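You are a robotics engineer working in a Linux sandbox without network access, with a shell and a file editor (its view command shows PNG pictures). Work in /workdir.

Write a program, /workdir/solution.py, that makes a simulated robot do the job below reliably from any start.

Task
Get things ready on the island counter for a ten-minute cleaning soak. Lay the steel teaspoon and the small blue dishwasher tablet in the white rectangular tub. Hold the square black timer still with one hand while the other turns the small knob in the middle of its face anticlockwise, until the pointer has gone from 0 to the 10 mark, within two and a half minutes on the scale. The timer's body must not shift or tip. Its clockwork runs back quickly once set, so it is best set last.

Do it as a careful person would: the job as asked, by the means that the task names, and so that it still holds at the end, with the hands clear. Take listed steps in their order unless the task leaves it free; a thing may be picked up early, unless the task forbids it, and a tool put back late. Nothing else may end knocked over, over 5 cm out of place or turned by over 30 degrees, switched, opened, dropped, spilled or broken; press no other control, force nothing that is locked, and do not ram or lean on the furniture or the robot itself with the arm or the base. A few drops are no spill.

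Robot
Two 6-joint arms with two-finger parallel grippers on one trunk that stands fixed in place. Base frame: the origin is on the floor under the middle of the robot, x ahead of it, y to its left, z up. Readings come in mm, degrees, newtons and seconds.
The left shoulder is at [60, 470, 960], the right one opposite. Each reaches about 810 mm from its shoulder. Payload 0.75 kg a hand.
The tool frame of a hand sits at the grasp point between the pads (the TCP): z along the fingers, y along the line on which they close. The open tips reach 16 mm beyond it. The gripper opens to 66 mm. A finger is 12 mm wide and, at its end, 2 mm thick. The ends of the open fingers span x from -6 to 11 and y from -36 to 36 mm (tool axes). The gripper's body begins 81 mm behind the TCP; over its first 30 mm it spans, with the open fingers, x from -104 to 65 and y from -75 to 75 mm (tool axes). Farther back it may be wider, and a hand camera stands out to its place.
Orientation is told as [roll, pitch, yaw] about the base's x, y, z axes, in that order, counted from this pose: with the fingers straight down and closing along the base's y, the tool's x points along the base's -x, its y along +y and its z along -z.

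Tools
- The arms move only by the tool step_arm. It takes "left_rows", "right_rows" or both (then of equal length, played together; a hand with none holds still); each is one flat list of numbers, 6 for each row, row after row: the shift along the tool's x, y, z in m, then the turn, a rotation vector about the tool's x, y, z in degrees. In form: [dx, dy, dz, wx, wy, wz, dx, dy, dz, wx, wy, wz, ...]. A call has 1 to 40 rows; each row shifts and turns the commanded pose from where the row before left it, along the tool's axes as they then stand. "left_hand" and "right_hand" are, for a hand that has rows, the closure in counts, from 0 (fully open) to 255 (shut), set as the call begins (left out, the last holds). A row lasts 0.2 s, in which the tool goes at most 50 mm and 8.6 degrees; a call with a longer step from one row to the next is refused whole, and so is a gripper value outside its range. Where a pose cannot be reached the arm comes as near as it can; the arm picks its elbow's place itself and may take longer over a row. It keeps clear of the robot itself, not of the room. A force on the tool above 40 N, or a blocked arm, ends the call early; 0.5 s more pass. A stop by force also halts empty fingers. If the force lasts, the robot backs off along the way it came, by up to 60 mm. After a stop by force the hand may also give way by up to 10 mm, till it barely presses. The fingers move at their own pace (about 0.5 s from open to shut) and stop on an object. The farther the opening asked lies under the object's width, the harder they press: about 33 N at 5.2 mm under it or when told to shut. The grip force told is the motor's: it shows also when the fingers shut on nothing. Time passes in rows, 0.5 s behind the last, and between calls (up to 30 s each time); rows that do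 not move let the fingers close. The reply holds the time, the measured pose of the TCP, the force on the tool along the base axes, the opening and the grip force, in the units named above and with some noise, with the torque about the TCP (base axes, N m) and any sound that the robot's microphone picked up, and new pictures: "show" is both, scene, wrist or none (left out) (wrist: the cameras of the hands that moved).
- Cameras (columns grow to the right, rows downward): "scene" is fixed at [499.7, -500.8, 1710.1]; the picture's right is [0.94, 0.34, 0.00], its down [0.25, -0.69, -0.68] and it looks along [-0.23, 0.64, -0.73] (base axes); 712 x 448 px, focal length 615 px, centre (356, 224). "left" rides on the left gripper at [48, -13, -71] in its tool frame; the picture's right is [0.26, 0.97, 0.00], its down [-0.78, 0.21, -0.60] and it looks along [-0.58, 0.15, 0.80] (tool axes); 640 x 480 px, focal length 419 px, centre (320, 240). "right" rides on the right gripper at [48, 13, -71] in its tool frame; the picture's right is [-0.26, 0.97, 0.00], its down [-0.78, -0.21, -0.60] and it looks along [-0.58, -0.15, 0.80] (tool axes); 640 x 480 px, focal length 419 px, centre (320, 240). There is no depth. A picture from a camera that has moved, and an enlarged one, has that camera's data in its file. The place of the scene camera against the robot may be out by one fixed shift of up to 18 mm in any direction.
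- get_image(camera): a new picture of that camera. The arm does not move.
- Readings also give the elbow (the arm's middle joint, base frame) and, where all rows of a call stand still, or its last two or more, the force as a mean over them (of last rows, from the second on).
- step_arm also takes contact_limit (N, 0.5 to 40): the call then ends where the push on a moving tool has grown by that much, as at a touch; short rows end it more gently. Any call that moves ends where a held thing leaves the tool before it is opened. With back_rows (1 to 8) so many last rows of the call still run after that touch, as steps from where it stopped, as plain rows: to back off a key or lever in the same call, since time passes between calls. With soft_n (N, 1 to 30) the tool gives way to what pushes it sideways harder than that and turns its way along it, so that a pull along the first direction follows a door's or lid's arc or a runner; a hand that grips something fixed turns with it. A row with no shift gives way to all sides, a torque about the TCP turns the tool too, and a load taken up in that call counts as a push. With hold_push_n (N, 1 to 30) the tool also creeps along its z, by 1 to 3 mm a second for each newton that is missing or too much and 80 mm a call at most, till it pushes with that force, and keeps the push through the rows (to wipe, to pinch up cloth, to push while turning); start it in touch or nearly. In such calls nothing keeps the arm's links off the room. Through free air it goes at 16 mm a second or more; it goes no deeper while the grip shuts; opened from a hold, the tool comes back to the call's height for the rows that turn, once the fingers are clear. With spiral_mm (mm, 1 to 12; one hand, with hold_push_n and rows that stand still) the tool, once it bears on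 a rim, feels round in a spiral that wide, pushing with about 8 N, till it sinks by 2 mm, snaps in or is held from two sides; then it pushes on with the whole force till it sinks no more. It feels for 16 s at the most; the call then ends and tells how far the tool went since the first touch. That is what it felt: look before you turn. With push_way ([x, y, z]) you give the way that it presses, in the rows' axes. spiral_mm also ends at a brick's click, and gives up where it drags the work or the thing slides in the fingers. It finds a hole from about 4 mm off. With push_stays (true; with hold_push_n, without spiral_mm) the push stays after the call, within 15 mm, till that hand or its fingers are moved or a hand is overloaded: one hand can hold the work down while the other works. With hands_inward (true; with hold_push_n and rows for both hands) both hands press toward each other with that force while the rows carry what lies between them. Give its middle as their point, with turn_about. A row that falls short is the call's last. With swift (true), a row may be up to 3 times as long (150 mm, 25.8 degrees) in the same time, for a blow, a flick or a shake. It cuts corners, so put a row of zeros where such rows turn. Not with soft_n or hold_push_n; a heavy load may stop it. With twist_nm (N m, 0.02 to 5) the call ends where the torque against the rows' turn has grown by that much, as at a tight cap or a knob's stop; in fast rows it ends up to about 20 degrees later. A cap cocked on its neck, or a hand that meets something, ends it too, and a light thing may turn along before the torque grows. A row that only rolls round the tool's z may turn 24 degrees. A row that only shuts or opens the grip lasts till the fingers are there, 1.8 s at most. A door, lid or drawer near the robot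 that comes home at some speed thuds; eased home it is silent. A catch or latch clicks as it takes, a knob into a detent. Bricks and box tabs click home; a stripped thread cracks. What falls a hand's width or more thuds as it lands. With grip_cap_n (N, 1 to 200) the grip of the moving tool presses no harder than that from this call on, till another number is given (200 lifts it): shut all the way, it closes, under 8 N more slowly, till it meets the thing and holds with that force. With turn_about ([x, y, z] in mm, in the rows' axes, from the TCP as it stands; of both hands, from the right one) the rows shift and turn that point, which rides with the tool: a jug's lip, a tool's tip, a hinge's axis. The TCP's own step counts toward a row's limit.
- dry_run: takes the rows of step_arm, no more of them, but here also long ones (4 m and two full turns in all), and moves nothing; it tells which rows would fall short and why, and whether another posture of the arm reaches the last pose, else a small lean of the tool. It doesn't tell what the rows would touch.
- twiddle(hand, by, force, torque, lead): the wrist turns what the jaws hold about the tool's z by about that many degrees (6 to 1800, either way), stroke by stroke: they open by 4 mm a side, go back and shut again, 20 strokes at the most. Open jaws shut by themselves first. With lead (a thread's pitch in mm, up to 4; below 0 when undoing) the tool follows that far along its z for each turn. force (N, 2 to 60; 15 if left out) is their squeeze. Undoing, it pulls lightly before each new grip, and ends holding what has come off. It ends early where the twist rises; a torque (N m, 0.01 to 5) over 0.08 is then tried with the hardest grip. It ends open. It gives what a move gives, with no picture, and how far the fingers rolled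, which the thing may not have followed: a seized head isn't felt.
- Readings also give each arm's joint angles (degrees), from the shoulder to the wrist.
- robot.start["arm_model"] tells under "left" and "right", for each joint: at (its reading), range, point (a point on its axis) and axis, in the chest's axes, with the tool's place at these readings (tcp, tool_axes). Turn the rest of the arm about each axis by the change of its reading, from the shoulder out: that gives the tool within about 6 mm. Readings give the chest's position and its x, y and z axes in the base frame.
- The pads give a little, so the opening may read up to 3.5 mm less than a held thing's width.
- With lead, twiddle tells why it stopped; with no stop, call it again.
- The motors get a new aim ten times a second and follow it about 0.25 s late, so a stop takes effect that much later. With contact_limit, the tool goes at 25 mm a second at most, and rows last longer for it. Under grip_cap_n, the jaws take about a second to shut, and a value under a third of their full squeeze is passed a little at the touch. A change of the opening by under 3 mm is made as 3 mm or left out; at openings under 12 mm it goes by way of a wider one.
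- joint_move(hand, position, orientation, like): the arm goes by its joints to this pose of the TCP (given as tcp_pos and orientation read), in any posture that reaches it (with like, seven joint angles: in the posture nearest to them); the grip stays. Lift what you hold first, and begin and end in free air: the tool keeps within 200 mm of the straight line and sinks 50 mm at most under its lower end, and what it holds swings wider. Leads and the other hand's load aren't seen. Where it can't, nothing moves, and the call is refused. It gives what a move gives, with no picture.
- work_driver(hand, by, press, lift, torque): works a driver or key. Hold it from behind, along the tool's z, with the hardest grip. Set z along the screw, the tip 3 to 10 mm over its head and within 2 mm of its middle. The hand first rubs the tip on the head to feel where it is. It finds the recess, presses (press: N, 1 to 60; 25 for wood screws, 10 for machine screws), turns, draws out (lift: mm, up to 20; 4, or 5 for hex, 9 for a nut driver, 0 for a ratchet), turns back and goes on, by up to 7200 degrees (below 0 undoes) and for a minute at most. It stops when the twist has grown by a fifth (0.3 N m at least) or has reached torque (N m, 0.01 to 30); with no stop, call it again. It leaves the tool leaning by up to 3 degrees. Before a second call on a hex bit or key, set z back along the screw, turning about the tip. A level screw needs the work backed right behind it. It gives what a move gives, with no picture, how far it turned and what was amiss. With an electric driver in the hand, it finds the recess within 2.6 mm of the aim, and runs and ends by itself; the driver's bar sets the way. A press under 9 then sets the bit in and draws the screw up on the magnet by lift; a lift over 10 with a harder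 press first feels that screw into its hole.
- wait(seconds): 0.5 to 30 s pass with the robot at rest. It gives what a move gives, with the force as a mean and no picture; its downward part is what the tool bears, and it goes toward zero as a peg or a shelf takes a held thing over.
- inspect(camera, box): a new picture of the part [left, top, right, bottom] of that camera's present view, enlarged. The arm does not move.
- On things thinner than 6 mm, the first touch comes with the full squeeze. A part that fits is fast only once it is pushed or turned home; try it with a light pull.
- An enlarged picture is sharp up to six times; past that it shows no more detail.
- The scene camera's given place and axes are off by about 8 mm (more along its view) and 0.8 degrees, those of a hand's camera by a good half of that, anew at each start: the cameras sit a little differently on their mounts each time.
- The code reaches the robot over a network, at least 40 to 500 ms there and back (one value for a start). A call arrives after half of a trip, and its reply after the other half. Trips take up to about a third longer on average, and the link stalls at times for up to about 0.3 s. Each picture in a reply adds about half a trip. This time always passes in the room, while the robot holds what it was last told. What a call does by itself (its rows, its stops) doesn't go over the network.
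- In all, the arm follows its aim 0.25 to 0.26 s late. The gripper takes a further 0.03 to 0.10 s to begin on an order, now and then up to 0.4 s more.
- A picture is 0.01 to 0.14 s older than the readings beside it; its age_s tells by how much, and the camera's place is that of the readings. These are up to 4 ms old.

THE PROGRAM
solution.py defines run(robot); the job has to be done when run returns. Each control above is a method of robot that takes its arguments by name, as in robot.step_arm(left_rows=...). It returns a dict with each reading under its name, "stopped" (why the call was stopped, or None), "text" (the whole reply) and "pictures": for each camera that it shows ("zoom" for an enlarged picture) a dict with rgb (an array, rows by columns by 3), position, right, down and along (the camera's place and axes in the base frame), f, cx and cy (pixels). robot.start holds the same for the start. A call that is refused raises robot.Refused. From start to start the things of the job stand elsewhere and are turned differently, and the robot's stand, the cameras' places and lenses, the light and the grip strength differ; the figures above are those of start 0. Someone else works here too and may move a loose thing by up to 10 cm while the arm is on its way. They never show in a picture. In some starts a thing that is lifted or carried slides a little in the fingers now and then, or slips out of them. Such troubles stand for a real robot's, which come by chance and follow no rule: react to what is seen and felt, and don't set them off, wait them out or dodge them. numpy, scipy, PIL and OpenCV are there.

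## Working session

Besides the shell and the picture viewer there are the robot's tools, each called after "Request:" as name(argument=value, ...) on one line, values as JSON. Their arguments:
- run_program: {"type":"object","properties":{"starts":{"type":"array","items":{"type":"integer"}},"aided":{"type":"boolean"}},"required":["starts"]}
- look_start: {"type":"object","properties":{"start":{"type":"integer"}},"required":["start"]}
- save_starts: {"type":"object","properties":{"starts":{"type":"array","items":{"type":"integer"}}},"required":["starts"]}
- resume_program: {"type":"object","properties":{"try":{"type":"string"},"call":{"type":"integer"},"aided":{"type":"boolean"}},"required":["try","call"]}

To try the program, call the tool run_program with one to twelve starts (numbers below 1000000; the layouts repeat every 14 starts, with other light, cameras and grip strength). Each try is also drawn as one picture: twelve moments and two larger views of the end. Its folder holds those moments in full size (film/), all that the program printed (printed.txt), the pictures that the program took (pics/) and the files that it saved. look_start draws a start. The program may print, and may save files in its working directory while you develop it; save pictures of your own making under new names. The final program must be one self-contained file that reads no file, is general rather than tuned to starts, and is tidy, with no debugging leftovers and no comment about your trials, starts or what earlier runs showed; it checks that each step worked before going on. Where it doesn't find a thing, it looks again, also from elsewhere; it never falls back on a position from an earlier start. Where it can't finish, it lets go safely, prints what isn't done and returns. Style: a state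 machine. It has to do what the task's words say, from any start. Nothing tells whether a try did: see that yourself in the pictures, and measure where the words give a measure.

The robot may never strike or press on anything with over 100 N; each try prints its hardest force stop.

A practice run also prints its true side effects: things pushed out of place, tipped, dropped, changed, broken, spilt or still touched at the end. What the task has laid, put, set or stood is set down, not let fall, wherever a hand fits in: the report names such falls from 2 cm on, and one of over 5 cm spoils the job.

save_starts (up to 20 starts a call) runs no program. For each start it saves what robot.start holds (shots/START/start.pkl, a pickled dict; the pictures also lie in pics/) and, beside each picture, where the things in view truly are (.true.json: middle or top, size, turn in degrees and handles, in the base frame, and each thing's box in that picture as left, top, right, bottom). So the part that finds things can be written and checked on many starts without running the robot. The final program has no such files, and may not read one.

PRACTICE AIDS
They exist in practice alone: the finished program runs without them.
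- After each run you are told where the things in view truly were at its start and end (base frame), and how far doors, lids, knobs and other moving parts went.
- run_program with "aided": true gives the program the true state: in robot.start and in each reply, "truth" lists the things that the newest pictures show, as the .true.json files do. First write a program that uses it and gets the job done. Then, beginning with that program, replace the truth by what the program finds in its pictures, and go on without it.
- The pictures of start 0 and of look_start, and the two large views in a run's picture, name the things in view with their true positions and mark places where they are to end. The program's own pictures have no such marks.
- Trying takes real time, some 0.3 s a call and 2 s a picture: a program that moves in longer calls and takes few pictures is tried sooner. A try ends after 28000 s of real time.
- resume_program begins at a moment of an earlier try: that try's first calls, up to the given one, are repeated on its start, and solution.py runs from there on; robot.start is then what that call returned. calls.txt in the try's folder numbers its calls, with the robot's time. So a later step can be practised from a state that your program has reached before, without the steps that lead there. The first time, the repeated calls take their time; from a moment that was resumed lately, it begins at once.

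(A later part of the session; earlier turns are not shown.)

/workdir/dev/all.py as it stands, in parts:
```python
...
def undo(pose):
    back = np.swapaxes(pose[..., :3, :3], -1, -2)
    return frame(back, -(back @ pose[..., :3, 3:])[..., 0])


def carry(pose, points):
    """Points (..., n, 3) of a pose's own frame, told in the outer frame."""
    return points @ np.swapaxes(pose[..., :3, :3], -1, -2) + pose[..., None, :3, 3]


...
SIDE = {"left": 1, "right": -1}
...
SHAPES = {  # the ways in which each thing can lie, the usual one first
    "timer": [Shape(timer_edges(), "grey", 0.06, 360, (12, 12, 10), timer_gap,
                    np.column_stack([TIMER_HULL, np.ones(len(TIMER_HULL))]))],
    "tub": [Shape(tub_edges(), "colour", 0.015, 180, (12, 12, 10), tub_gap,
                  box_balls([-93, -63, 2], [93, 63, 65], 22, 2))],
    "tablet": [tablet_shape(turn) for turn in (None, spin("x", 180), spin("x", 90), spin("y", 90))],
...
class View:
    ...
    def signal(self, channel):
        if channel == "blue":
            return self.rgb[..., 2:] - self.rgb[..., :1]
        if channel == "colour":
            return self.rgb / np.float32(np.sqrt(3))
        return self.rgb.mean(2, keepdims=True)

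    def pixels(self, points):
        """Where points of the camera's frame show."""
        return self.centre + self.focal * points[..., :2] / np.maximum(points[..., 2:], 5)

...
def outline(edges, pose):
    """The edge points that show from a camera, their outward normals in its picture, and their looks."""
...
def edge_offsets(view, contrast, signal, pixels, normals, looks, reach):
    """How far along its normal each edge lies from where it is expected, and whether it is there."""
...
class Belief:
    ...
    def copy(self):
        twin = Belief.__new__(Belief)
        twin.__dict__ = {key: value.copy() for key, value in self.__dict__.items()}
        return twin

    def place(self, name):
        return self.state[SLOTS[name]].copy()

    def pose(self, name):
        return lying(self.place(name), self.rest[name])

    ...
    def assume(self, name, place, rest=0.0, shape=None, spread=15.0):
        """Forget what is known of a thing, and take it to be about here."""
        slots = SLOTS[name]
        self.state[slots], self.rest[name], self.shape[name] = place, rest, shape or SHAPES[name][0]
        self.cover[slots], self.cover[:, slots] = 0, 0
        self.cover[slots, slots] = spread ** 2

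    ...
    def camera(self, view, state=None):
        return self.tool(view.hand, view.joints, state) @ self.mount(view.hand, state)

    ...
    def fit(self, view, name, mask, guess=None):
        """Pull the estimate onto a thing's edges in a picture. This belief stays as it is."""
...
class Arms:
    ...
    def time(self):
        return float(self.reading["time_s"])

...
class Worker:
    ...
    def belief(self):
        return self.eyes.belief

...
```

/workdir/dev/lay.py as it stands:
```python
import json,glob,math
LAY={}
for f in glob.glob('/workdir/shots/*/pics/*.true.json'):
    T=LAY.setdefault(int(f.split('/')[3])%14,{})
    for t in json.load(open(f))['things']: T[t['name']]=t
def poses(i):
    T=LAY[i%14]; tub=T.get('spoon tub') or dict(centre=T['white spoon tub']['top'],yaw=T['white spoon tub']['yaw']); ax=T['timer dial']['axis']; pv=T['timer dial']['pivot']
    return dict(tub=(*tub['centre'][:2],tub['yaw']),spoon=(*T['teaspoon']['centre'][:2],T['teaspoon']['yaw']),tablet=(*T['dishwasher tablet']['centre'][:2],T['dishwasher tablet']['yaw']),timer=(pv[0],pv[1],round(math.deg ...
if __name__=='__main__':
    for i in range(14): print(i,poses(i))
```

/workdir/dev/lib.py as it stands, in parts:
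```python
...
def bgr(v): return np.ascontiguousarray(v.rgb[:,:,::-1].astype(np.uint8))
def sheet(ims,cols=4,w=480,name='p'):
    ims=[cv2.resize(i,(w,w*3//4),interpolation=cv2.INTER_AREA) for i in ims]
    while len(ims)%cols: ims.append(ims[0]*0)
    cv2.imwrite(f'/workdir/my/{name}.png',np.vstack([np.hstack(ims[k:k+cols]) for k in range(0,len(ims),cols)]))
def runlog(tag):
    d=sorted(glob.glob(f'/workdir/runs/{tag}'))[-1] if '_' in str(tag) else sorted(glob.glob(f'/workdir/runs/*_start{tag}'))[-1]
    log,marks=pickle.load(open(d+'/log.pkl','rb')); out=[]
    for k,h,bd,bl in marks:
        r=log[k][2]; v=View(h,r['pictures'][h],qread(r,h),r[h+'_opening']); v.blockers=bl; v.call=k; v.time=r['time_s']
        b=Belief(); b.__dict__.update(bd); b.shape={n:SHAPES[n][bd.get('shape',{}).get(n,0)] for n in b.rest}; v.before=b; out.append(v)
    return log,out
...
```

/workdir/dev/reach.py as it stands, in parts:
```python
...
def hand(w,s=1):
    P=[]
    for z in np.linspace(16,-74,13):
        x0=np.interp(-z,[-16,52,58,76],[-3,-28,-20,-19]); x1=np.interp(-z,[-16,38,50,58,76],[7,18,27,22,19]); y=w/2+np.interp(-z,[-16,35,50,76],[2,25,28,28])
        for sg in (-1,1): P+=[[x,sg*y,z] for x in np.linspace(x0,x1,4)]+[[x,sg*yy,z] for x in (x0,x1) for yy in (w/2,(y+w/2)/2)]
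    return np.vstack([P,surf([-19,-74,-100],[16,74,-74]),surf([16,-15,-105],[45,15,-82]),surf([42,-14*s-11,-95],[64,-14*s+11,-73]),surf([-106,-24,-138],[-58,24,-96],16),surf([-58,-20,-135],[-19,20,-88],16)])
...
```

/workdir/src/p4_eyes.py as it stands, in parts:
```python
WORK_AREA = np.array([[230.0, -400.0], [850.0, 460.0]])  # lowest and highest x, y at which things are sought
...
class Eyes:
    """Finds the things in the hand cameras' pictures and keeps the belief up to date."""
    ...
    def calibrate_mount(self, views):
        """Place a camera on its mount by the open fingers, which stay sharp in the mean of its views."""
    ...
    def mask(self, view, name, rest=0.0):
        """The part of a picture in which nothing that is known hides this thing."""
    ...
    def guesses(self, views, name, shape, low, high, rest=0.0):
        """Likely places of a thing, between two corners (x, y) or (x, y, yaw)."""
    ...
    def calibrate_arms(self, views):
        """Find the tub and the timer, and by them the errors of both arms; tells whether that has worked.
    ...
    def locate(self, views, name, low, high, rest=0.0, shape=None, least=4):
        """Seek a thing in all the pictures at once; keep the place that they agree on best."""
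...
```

View /workdir/runs/019_start82/film.png

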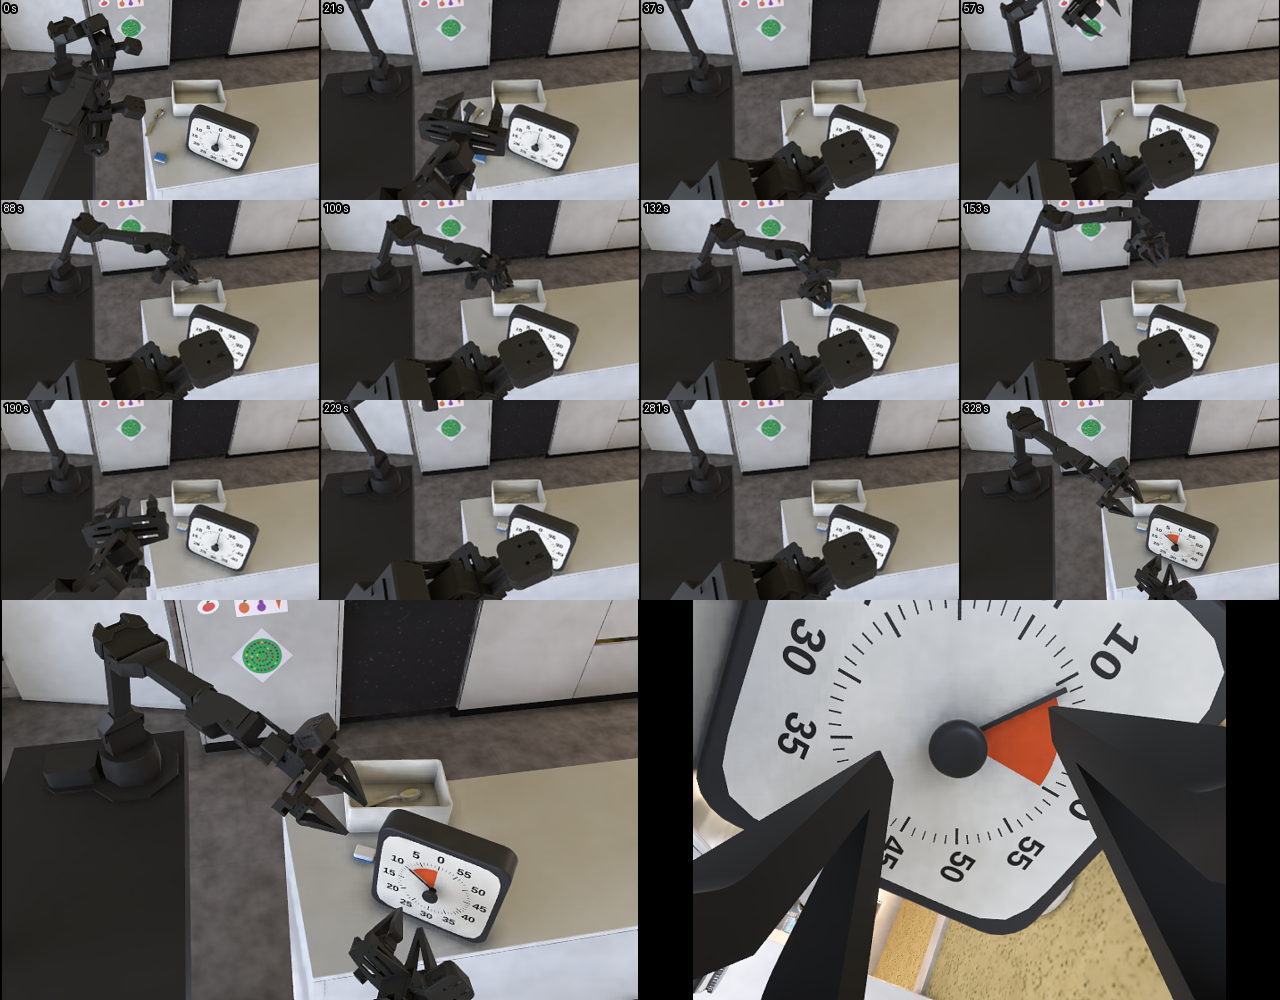

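```bash
cd /workdir/dev && export OMP_NUM_THREADS=1 OPENBLAS_NUM_THREADS=1; (dmesg 2>/dev/null | tail -5); cat /sys/fs/cgroup/memory.events 2>/dev/null; uptime; cat > t11.py <<'E'
from lib import *
import resource
log,V=runlog('017_start66'); V=V[:8]; del log
print(resource.getrusage(resource.RUSAGE_SELF).ru_maxrss//1024)
E=Eyes(); views={h:[v for v in V if v.hand==h] for h in SIDE}; t=time.time()
for h in SIDE: E.calibrate_mount(views[h])
V=[views[hand][k] for k in (3, 2, 1, 0) for hand in SIDE]
print(E.calibrate_arms(V),resource.getrusage(resource.RUSAGE_SELF).ru_maxrss//1024,time.time()-t)
for name in ('tablet','spoon'): print(E.locate(V,name,*WORK_AREA),E.belief.place(name))
print(resource.getrusage(resource.RUSAGE_SELF).ru_maxrss//1024,time.time()-t)
E
python t11.py; for s in 70 81 72; do echo == $s; grep -v glided ../runs/019_start$s/trace.txt | awk '/FAULT drop/{f=1} f' | cut -c1-150 | head -38; done
```

```text
 03:06:37 up  6:47,  0 users,  load average: 0.09, 0.81, 2.79
207
True 811 6.246208906173706
True [ 336.  -181.4   28.2]
True [321.7  79.8 112.2]
811 12.011783361434937
== 70
FAULT drop
  86.8 #32 recover spoon 
  86.8 #32 seek spoon ['spoon']
     look l 65.5 tub:106/107*[0.1 0.3 0.2] tablet:13/13
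     look l 65.5 timer:28/30*[-0.4  0.1  0.4] tub:141/160*[-0.1 -0.4  0.1] tablet:39/39*[ 0.6  1.5 -0.1]
     look l 65.5 tub:203/233*[ 0.5 -0.2 -0. ] tablet:56/56*[-0.2 -0.2  0. ]
 113.3 #39 search spoon ['spoon']
     look l 65.5 timer:189/234*[-0.2  0.7 -0.1] tub:192/199*[-0.2 -0.5 -0.2] tablet:56/56*[ 0.  -0.6  0.1]
     look r 65.9 timer:227/234*[-0.1 -0.4 -0.1] tub:175/194*[-0.1  0.  -0. ] tablet:16/16
     look l 65.5 timer:46/62*[ 0.2 -0.2  0.1] tub:65/65*[-0.2 -0.1  0. ]
     look r 65.9 timer:19/19 tub:116/117*[-0.   0.1 -0. ]
     look l 65.5 timer:83/100*[ 0.3 -0.5 -0.3] tub:121/171 tablet:56/56*[0.1 0.  0.3]
     look r 65.9 timer:79/83*[ 0.2  0.4 -0. ] tub:176/203*[0.4 0.6 0. ] tablet:56/56*[-0.2  0.  -0.1]
     look l 65.5 timer:27/30*[-0.5  0.3 -0.1] tub:228/259*[ 0.  -0.7  0.2] tablet:50/56*[-0.   0.2  0. ]
     look r 65.9 timer:114/130*[-0.1 -0.2  0.2] tub:57/66*[ 0.2  0.4 -0.3] tablet:56/56*[ 0.  -0.5 -0.1]
 181.5 #59 search spoon ['spoon']
     look l 65.5 timer:188/234*[-0.1  0.   0.1] tub:251/259*[-0.4 -0.5  0. ] tablet:55/56*[ 0.2 -0.   0. ]
     look r 65.9 timer:228/234*[-0.  -0.2 -0. ] tub:149/157*[-0.1 -0.1 -0. ]
     look l 65.5 timer:65/99 tub:107/111*[ 0.2 -0.1  0.2]
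     look r 65.9 timer:86/86*[-0.   0.1 -0.1] tub:191/223*[ 0.3 -0.  -0. ] tablet:39/39*[ 0.2 -0.2 -0.4]
     look l 65.5 timer:44/57*[ 0.3 -0.3 -0.1] tub:55/73 tablet:56/56*[-0.2  0.5 -0.1]
     look r 65.9 timer:137/141*[ 0.2 -0.2 -0.1] tub:160/196*[-0.1  0.4 -0.1] tablet:41/41*[-0.1 -0.2 -0. ]
     look l 65.5 tub:164/184*[-0.9  0.3  0.1]
     look r 65.9 timer:129/135*[-0.6  0.1  0.3] tub:26/26*[0.6 0.3 0. ] tablet:56/56*[-0.1 -0.4  0.3]
 261.3 #79 plan_transfer tablet 
 261.3 #79 approach tablet  plan l 1.5 [ -0.2   1.    5.8  -0.5   0.2   4.3   0.   -0.1 -81.4   6.8  -4.5   0.5   0.4   6.3]
     look l 51.7 tablet:56/56*[-0.9  2.2  0.3]
 288.6 #82 pick tablet 
     entered [-1.3 -0.9 -0.5] dz 0.4
     grip 25.6
 297.1 #85 carry_over tablet 
     look l 25.6 timer:12/12 tub:64/74*[-0.5  0.2  0.2]
 303.6 #87 lay tablet  plan l 1.0 [ -0.2   1.    5.8  -0.5   0.2   4.3   0.   -0.1 -81.4   6.8  -4.5   0.5   0.4   6.3]
     entered [ 1.3 -0.7 -3.1] dz 3.0
 311.4 #90 seek tablet ['tablet']
     look l 65.5 tub:78/79*[0.3 0.2 0.1]
     found tablet [486.6 122.    0. ] 4.0 0 moved [ 147.7   90.3 -177.1]
 322.5 #93 plan_timer timer 
== 81
FAULT drop
 137.6 #45 recover tablet 
 137.6 #45 seek tablet ['tablet']
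     look l 65.7 tub:106/106*[-0.4  0.5 -0.2] spoon:69/72*[-0.6 -0.5  0.2]
     look l 65.7 tub:220/224*[ 0.1  0.3 -0.1] spoon:60/65*[ 0.1  0.2 -0.5]
     look l 65.7 timer:16/16 tub:211/259*[ 0.1 -0.4  0.1] spoon:60/65*[-0.1 -0.2  0.3]
 166.8 #53 search tablet ['tablet']
     look l 65.7 timer:61/64*[0.3 0.6 0.1] tub:216/216*[ 0.1 -0.3 -0.2] spoon:48/51*[-0.   0.1 -0.2]
     look r 66.1 timer:162/164*[ 0.4 -0.3 -0.2] tub:201/207*[-0.2  0.2  0.1] spoon:36/46*[0.2 0.1 0.1]
     look l 65.7 timer:45/45*[ 0.1 -0.4  0.2] tub:16/19
     look r 66.1 timer:115/116*[-0.1 -0.3 -0.2] tub:225/233*[ 0.  -0.   0.1] spoon:48/53*[ 0.1 -0.1  0.1]
     look l 65.7 timer:91/100*[-0.6  0.5  0.1] tub:70/78*[-0.2 -0.2  0.1] spoon:20/20
     look r 66.1 timer:107/124*[ 0.  -0.5 -0.1] tub:171/174*[-0.1 -0.  -0.2]
     look l 65.7 timer:35/35*[-0.2 -0.  -0. ] tub:178/222*[ 0.2 -0.1  0.3] spoon:49/52*[-0.3 -0.4  0. ]
     look r 66.1 timer:80/81*[-0.2 -0.  -0. ]
     found tablet [518.4  92.1  -5.1] 0.0 2 moved [-26.  -93.6 -57.4]
 239.9 #73 plan_transfer tablet 
 239.9 #73 approach tub  plan l 1.2 [  1.5  -0.3   0.1 -29.   -1.2   0.4   0.3   3.2  -2.   -0.4]
     look l 30.0 tub:49/55*[ 0.2 -1.7 -0.1] spoon:32/33*[-0.   0.2  0.2]
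 276.0 #75 slide_tub tub 
     entered [-1.7 -1.1 -2.2] dz 2.7
     grip 3.4
 288.1 #80 seek tub ['tub']
     look l 66.1 tub:166/173*[-0.4  0.3 -0. ] spoon:70/72*[ 0.3 -1.2  0.2]
     found tub [665.  270.9   7. ] 0.0 0 moved [-0.4  0.3 -0. ]
 296.4 #83 plan_transfer tablet 
 296.4 #83 make_room tablet 
 296.4 #83 plan_transfer tablet 
 296.4 #83 make_room tablet 
 296.4 #83 plan_transfer tablet 
 296.4 #83 make_room tablet 
FAULT move timer [ 18.6  38.4 -24.8]
 296.4 #83 plan_timer timer 
 296.4 #83 seek timer ['timer']
     look l 66.1 timer:99/100*[-17.7 -37.3  25. ] tub:205/210*[ 0.3 -0.   0.1] tablet:24/33 spoon:52/54*[-0.2  0.3 -0.1]
     found timer [475.3  66.7 263.6] 0.0 0 moved [-17.7 -37.3  25. ]
 331.8 #85 plan_timer timer 
 331.8 #85 seek timer ['timer']
== 72
FAULT drop
 150.2 #47 recover spoon 
 150.2 #47 seek spoon ['spoon']
     look l 66.0 tub:80/80*[0.  0.2 0.1]
     look l 66.0 timer:18/21 tub:200/200*[ 0.4 -0.1  0. ]
     look l 66.0 timer:0/11 tub:210/230*[ 0.3 -0.4 -0.2]
 168.0 #54 search spoon ['spoon']
     look l 66.0 timer:96/100*[0.1 0.8 0.1] tub:158/160*[-0.4 -0.6  0.2] tablet:56/56*[0.1 0.1 0.1]
     look r 66.0 timer:228/234*[ 0.4 -0.5  0. ] tub:187/193*[-0.1  0.1 -0.2] tablet:36/36*[0.1 0.1 0. ]
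     look l 66.0 timer:93/100*[-0.3  0.2  0.2] tub:69/69*[ 0.3 -0.5 -0.1] tablet:15/15
     look r 66.0 timer:135/138*[ 0.4 -0.  -0.2] tub:185/188*[-0.1  0.6  0.2]
     look l 66.0 timer:90/97*[-0.2  0.   0.1] tablet:56/56*[-0.5 -0.3 -0.1]
     look r 66.0 timer:132/134*[ 0.1 -0.4 -0.3] tub:101/101*[-0.2  0.5 -0.2] tablet:56/56*[-0.2  0.1  0.2]
     look l 66.0 timer:12/14 tub:94/94*[ 0.7 -1.2  0.4] tablet:55/56*[-0.1  0.7 -0.1]
     look r 66.0 timer:199/205*[-0.3  0.3  0.2] tablet:56/56*[ 0.3 -0.3  0. ]
 239.0 #74 search spoon ['spoon']
     look l 66.0 timer:96/100*[0.1 0.1 0.1] tub:229/231*[ 0.  -0.2 -0.2] tablet:20/20
     look r 66.0 timer:227/234*[ 0.3 -0.3 -0.1] tub:36/42*[ 0.   0.5 -0.3] tablet:56/56*[ 0.6 -0.2 -0.1]
     look l 66.0 timer:75/82*[-0.2  0.3  0.1] tub:63/74*[-0.1 -0.4  0.4] tablet:56/56*[-0.4 -0.7  0.1]
     look r 66.0 timer:201/213*[ 0.2 -0.  -0.1] tub:221/226*[-0.2  0.5 -0.2]
     look l 66.0 timer:82/89*[0.1 0.1 0.1] tub:108/108*[ 0.4 -0.7  0.3] tablet:56/56*[0.1 0.3 0. ]
     look r 66.0 timer:142/155*[-0.  -0.5 -0.2] tub:107/107*[-0.3  0.4 -0.3] tablet:55/56*[ 0.3 -0.  -0.1]
     look l 66.0 timer:22/24 tub:169/205*[ 0.5 -0.2  0.3] tablet:56/56*[-0.4  0.1 -0. ]
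     look r 66.0 timer:84/84*[ 0.1 -0.   0.1]
     found spoon [434.9 189.  262.1] 0.0 0 moved [26.8 -5.6 -5.2]
 317.1 #94 plan_transfer spoon 
 317.1 #94 approach spoon  plan l 1.9 [ -0.3   0.4 -15.    4.8   0.2  -4.8   0.   -0.2 -54.   10.2   1.8   0.7   0.3  14.6]
     look l 29.9 timer:11/20 tub:24/24 spoon:57/57*[-1.2 -0.   0.3]
 338.3 #96 pick spoon 
     entered [ 1.6  1.4 -1. ] dz 0.7
     grip 6.2
 345.8 #99 carry_over spoon 
     look l 6.2 tub:84/84*[-0.  -0.1 -0.1]
 350.8 #101 lay spoon  plan l 1.7 [ -0.3   0.4 -15.    4.8   0.2  -4.8   0.   -0.2 -54.   10.2   1.8   0.7   0.3  14.6]
     entered [1.  1.4 0.8] dz -0.6
 358.2 #104 seek spoon ['spoon']
     look l 66.0 tub:79/81*[-0.6  0.2  0.3]
     found spoon [614.7 198.7 279.8] 4.0 0 moved [180.9   9.7  17.4]
```

```bash
cd /workdir/dev && export OMP_NUM_THREADS=1 OPENBLAS_NUM_THREADS=1; cat > t12.py <<'E'
from lib import *
ims=[]
for tag,first in (('019_start70',32),('019_start72',47),('019_start81',45),('019_start82',46)):
    log,V=runlog(tag); W=[v for v in V if v.call>=first][:4]
    for v in W:
        im=bgr(v); cv2.putText(im,f'{tag[-2:]} {v.hand[0]} {v.call}',(5,25),0,0.8,(0,255,255),2); ims.append(im)
sheet(ims,4,480)
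E
python t12.py
```

```text
(no output)
```

View /workdir/my/p.png

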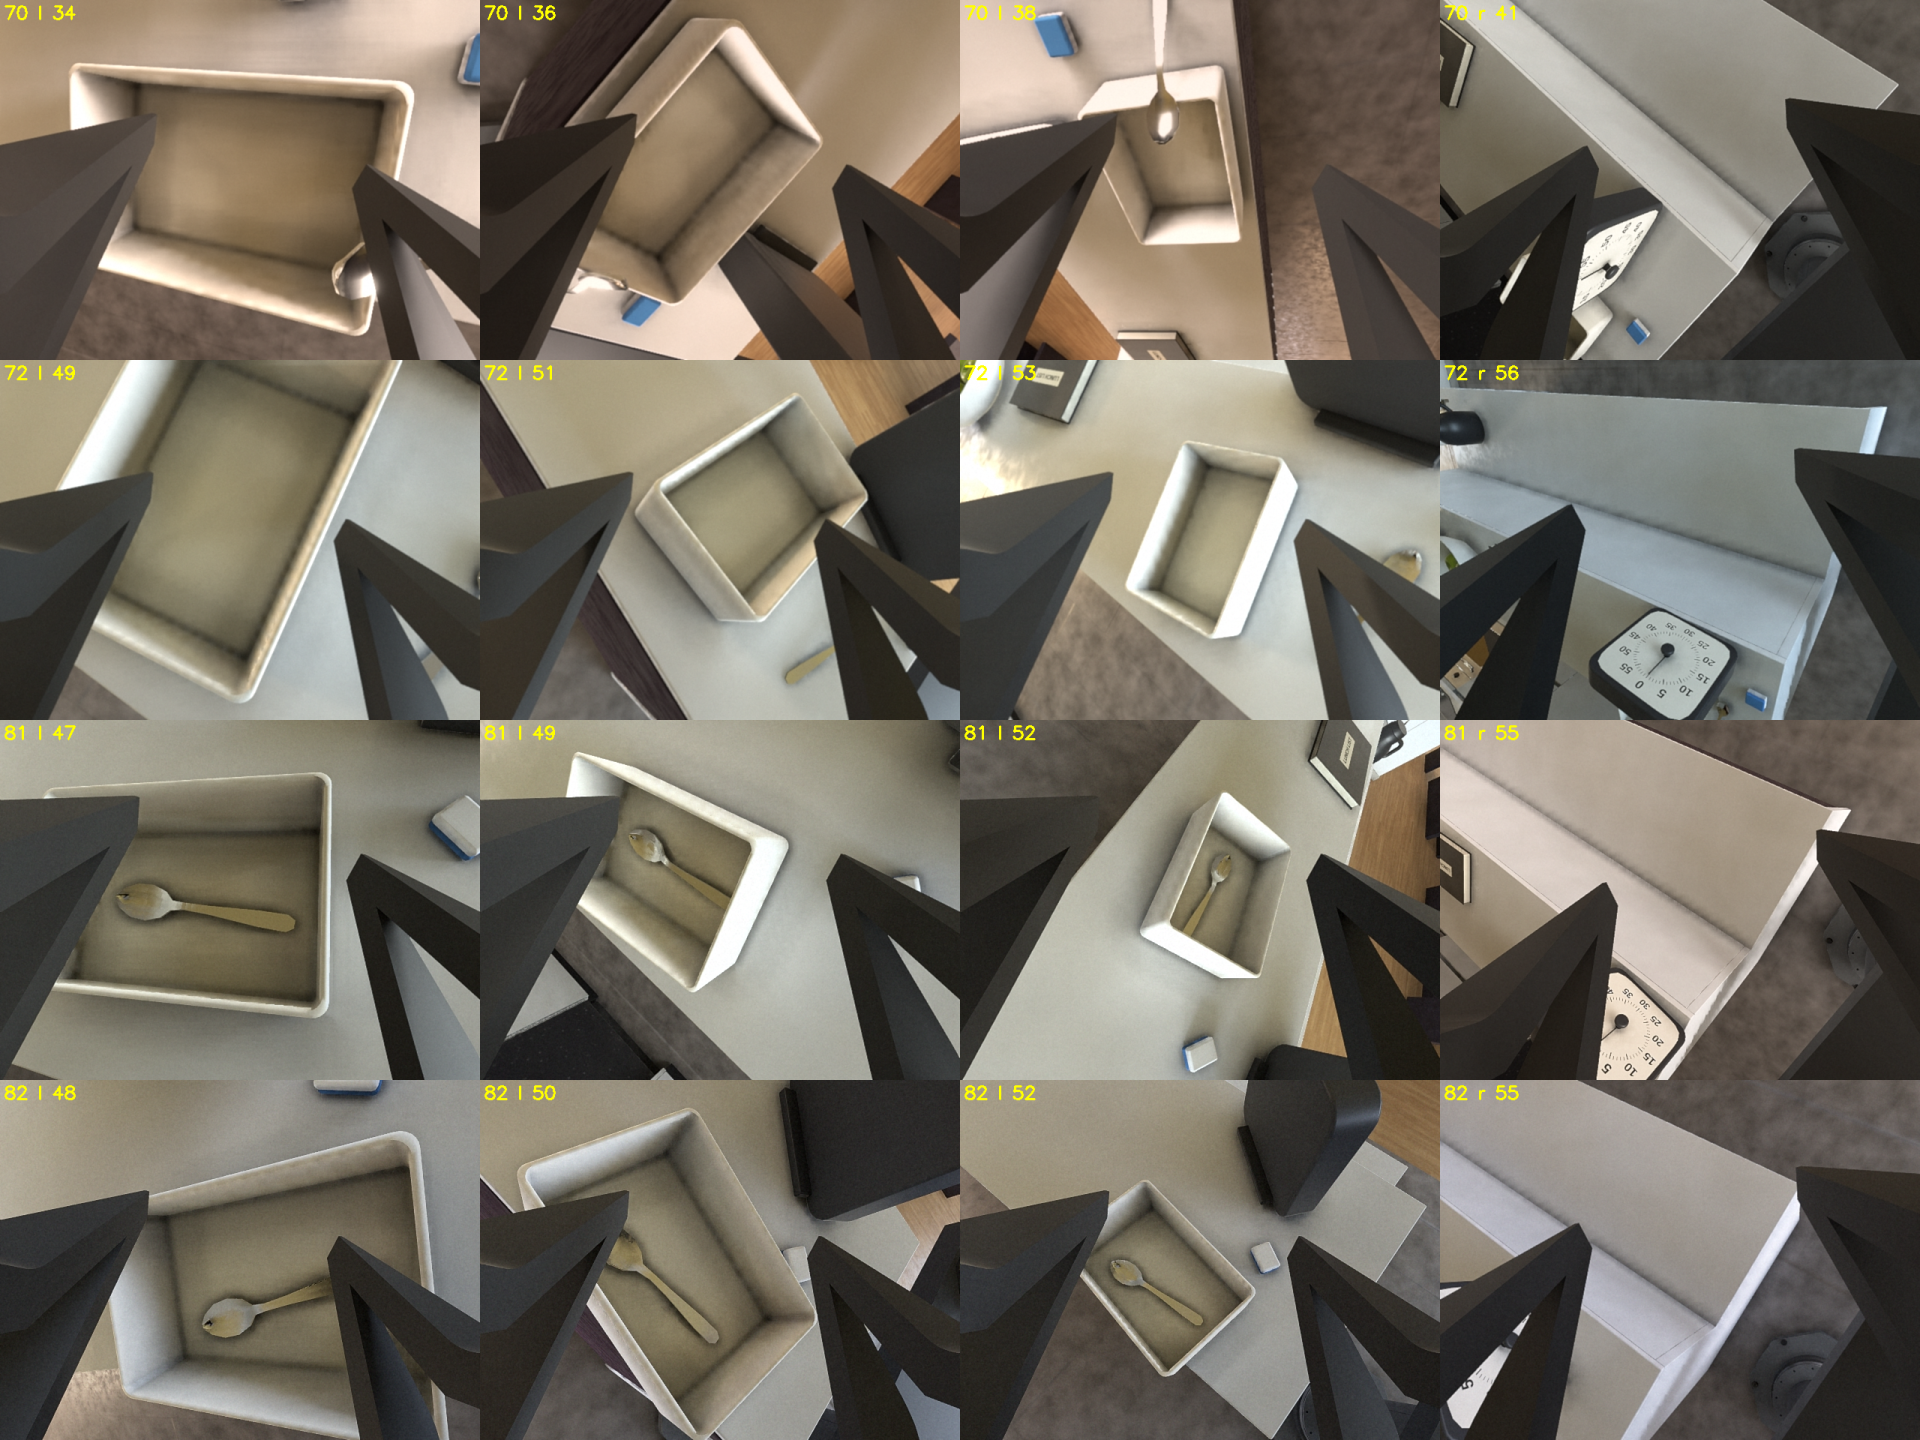

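```bash
cd /workdir/dev && export OMP_NUM_THREADS=1 OPENBLAS_NUM_THREADS=1; cat > t12.py <<'E'
from lib import *
ims=[]
for tag,calls,guess in (('019_start81',(47,52),[513,181,-45]),('019_start82',(52,),[520,10,0])):
    log,V=runlog(tag)
    for v in V:
        if v.call not in calls: continue
        E=Eyes(); E.belief=v.before.copy(); c=np.array(guess[:2])
        for k,sh in enumerate(SHAPES['tablet']):
            G=E.guesses([v],'tablet',sh,c-130,c+130); out=[]
            for g in G:
                b=E.belief.copy(); b.assume('tablet',g,0,sh); f=b.fit(v,'tablet',E.mask(v,'tablet')); out.append((f.merit,f))
            print(tag,v.call,k,*[f'{f.belief.place("tablet").round()} {f.hits}/{f.probes}' for m,f in out])
            if k in(1,2):
                f=max(out,key=lambda e:e[0])[1]; b=f.belief
                px=v.pixels(carry(undo(b.camera(v)),np.array([[*b.place('tablet')[:2],958]])))[0]
                im=cv2.resize(bgr(v),None,fx=4,fy=4,interpolation=cv2.INTER_CUBIC)
                P=undo(b.camera(v))@b.pose('tablet'); pts,nr,lk=outline(sh.edges,P); pts=carry(P,pts); p=v.pixels(pts)
                off,found=edge_offsets(v,sh.contrast,v.signal(sh.channel),p,nr,lk,2)
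                for q,o,ff in zip(p,off,found): cv2.circle(im,(int(q[0]*4),int(q[1]*4)),2,(0,255,0) if ff and abs(o)<1.2 else (0,200,255) if ff else (0,0,255),-1)
                ims.append(cv2.getRectSubPix(im,(480,360),tuple(map(float,px*4))))
sheet(ims,3,480)
E
python t12.py
```

```text
019_start81 47 0 [515. 188. 135.] 17/37 [509. 187.  45.] 14/30 [528.  97. -12.] 8/21 [528.  97. 169.] 9/21
019_start81 47 1 [513. 184. 129.] 44/60 [511. 181. -45.] 36/57 [524.  91.  -6.] 31/41 [524.  91. 174.] 30/41
019_start81 47 2 [511. 184. 315.] 26/43 [511. 184. -45.] 26/43 [515. 186. 124.] 28/56 [524.  95. 162.] 13/20
019_start81 47 3 [520. 183. 252.] 22/55 [533.  90. 263.] 12/14 [520. 183.  70.] 19/56 [533.  91.  83.] 12/14
019_start81 52 0 [511. 188. 135.] 30/56 [505. 188.  46.] 23/51 [523.  96. 173.] 15/16 [523.  95.  -7.] 15/16
019_start81 52 1 [513. 180. 136.] 38/93 [511. 183.  45.] 35/93 [523.  90.  -7.] 24/33 [523.  90. 173.] 24/33
019_start81 52 2 [508. 185. 315.] 42/95 [524.  91.  -7.] 17/17 [524.  91. 353.] 17/17 [525.  91. 173.] 17/17
019_start81 52 3 [515. 187. 297.] 26/80 [508. 188. 240.] 39/95 [529.  90. 263.] 15/16 [529.  91.  83.] 15/16
019_start82 52 0 [515.  44. 151.] 30/56 [515.  44. -29.] 30/56 [508.  42.  61.] 23/52 [528.  63. -29.] 17/30
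019_start82 52 1 [516.  39. -29.] 51/83 [516.  39. 151.] 51/83 [517.  93.  -8.] 42/52 [513.  43.  61.] 36/71
019_start82 52 2 [514.  37. -17.] 29/85 [514.  39. 350.] 37/85 [515.  91. 351.] 37/55 [514.  41. 161.] 35/85
019_start82 52 3 [510.  92. 261.] 35/61 [506. 122. 169.] 42/80 [511.  45. 241.] 30/80 [517. 115. 261.] 37/50
```

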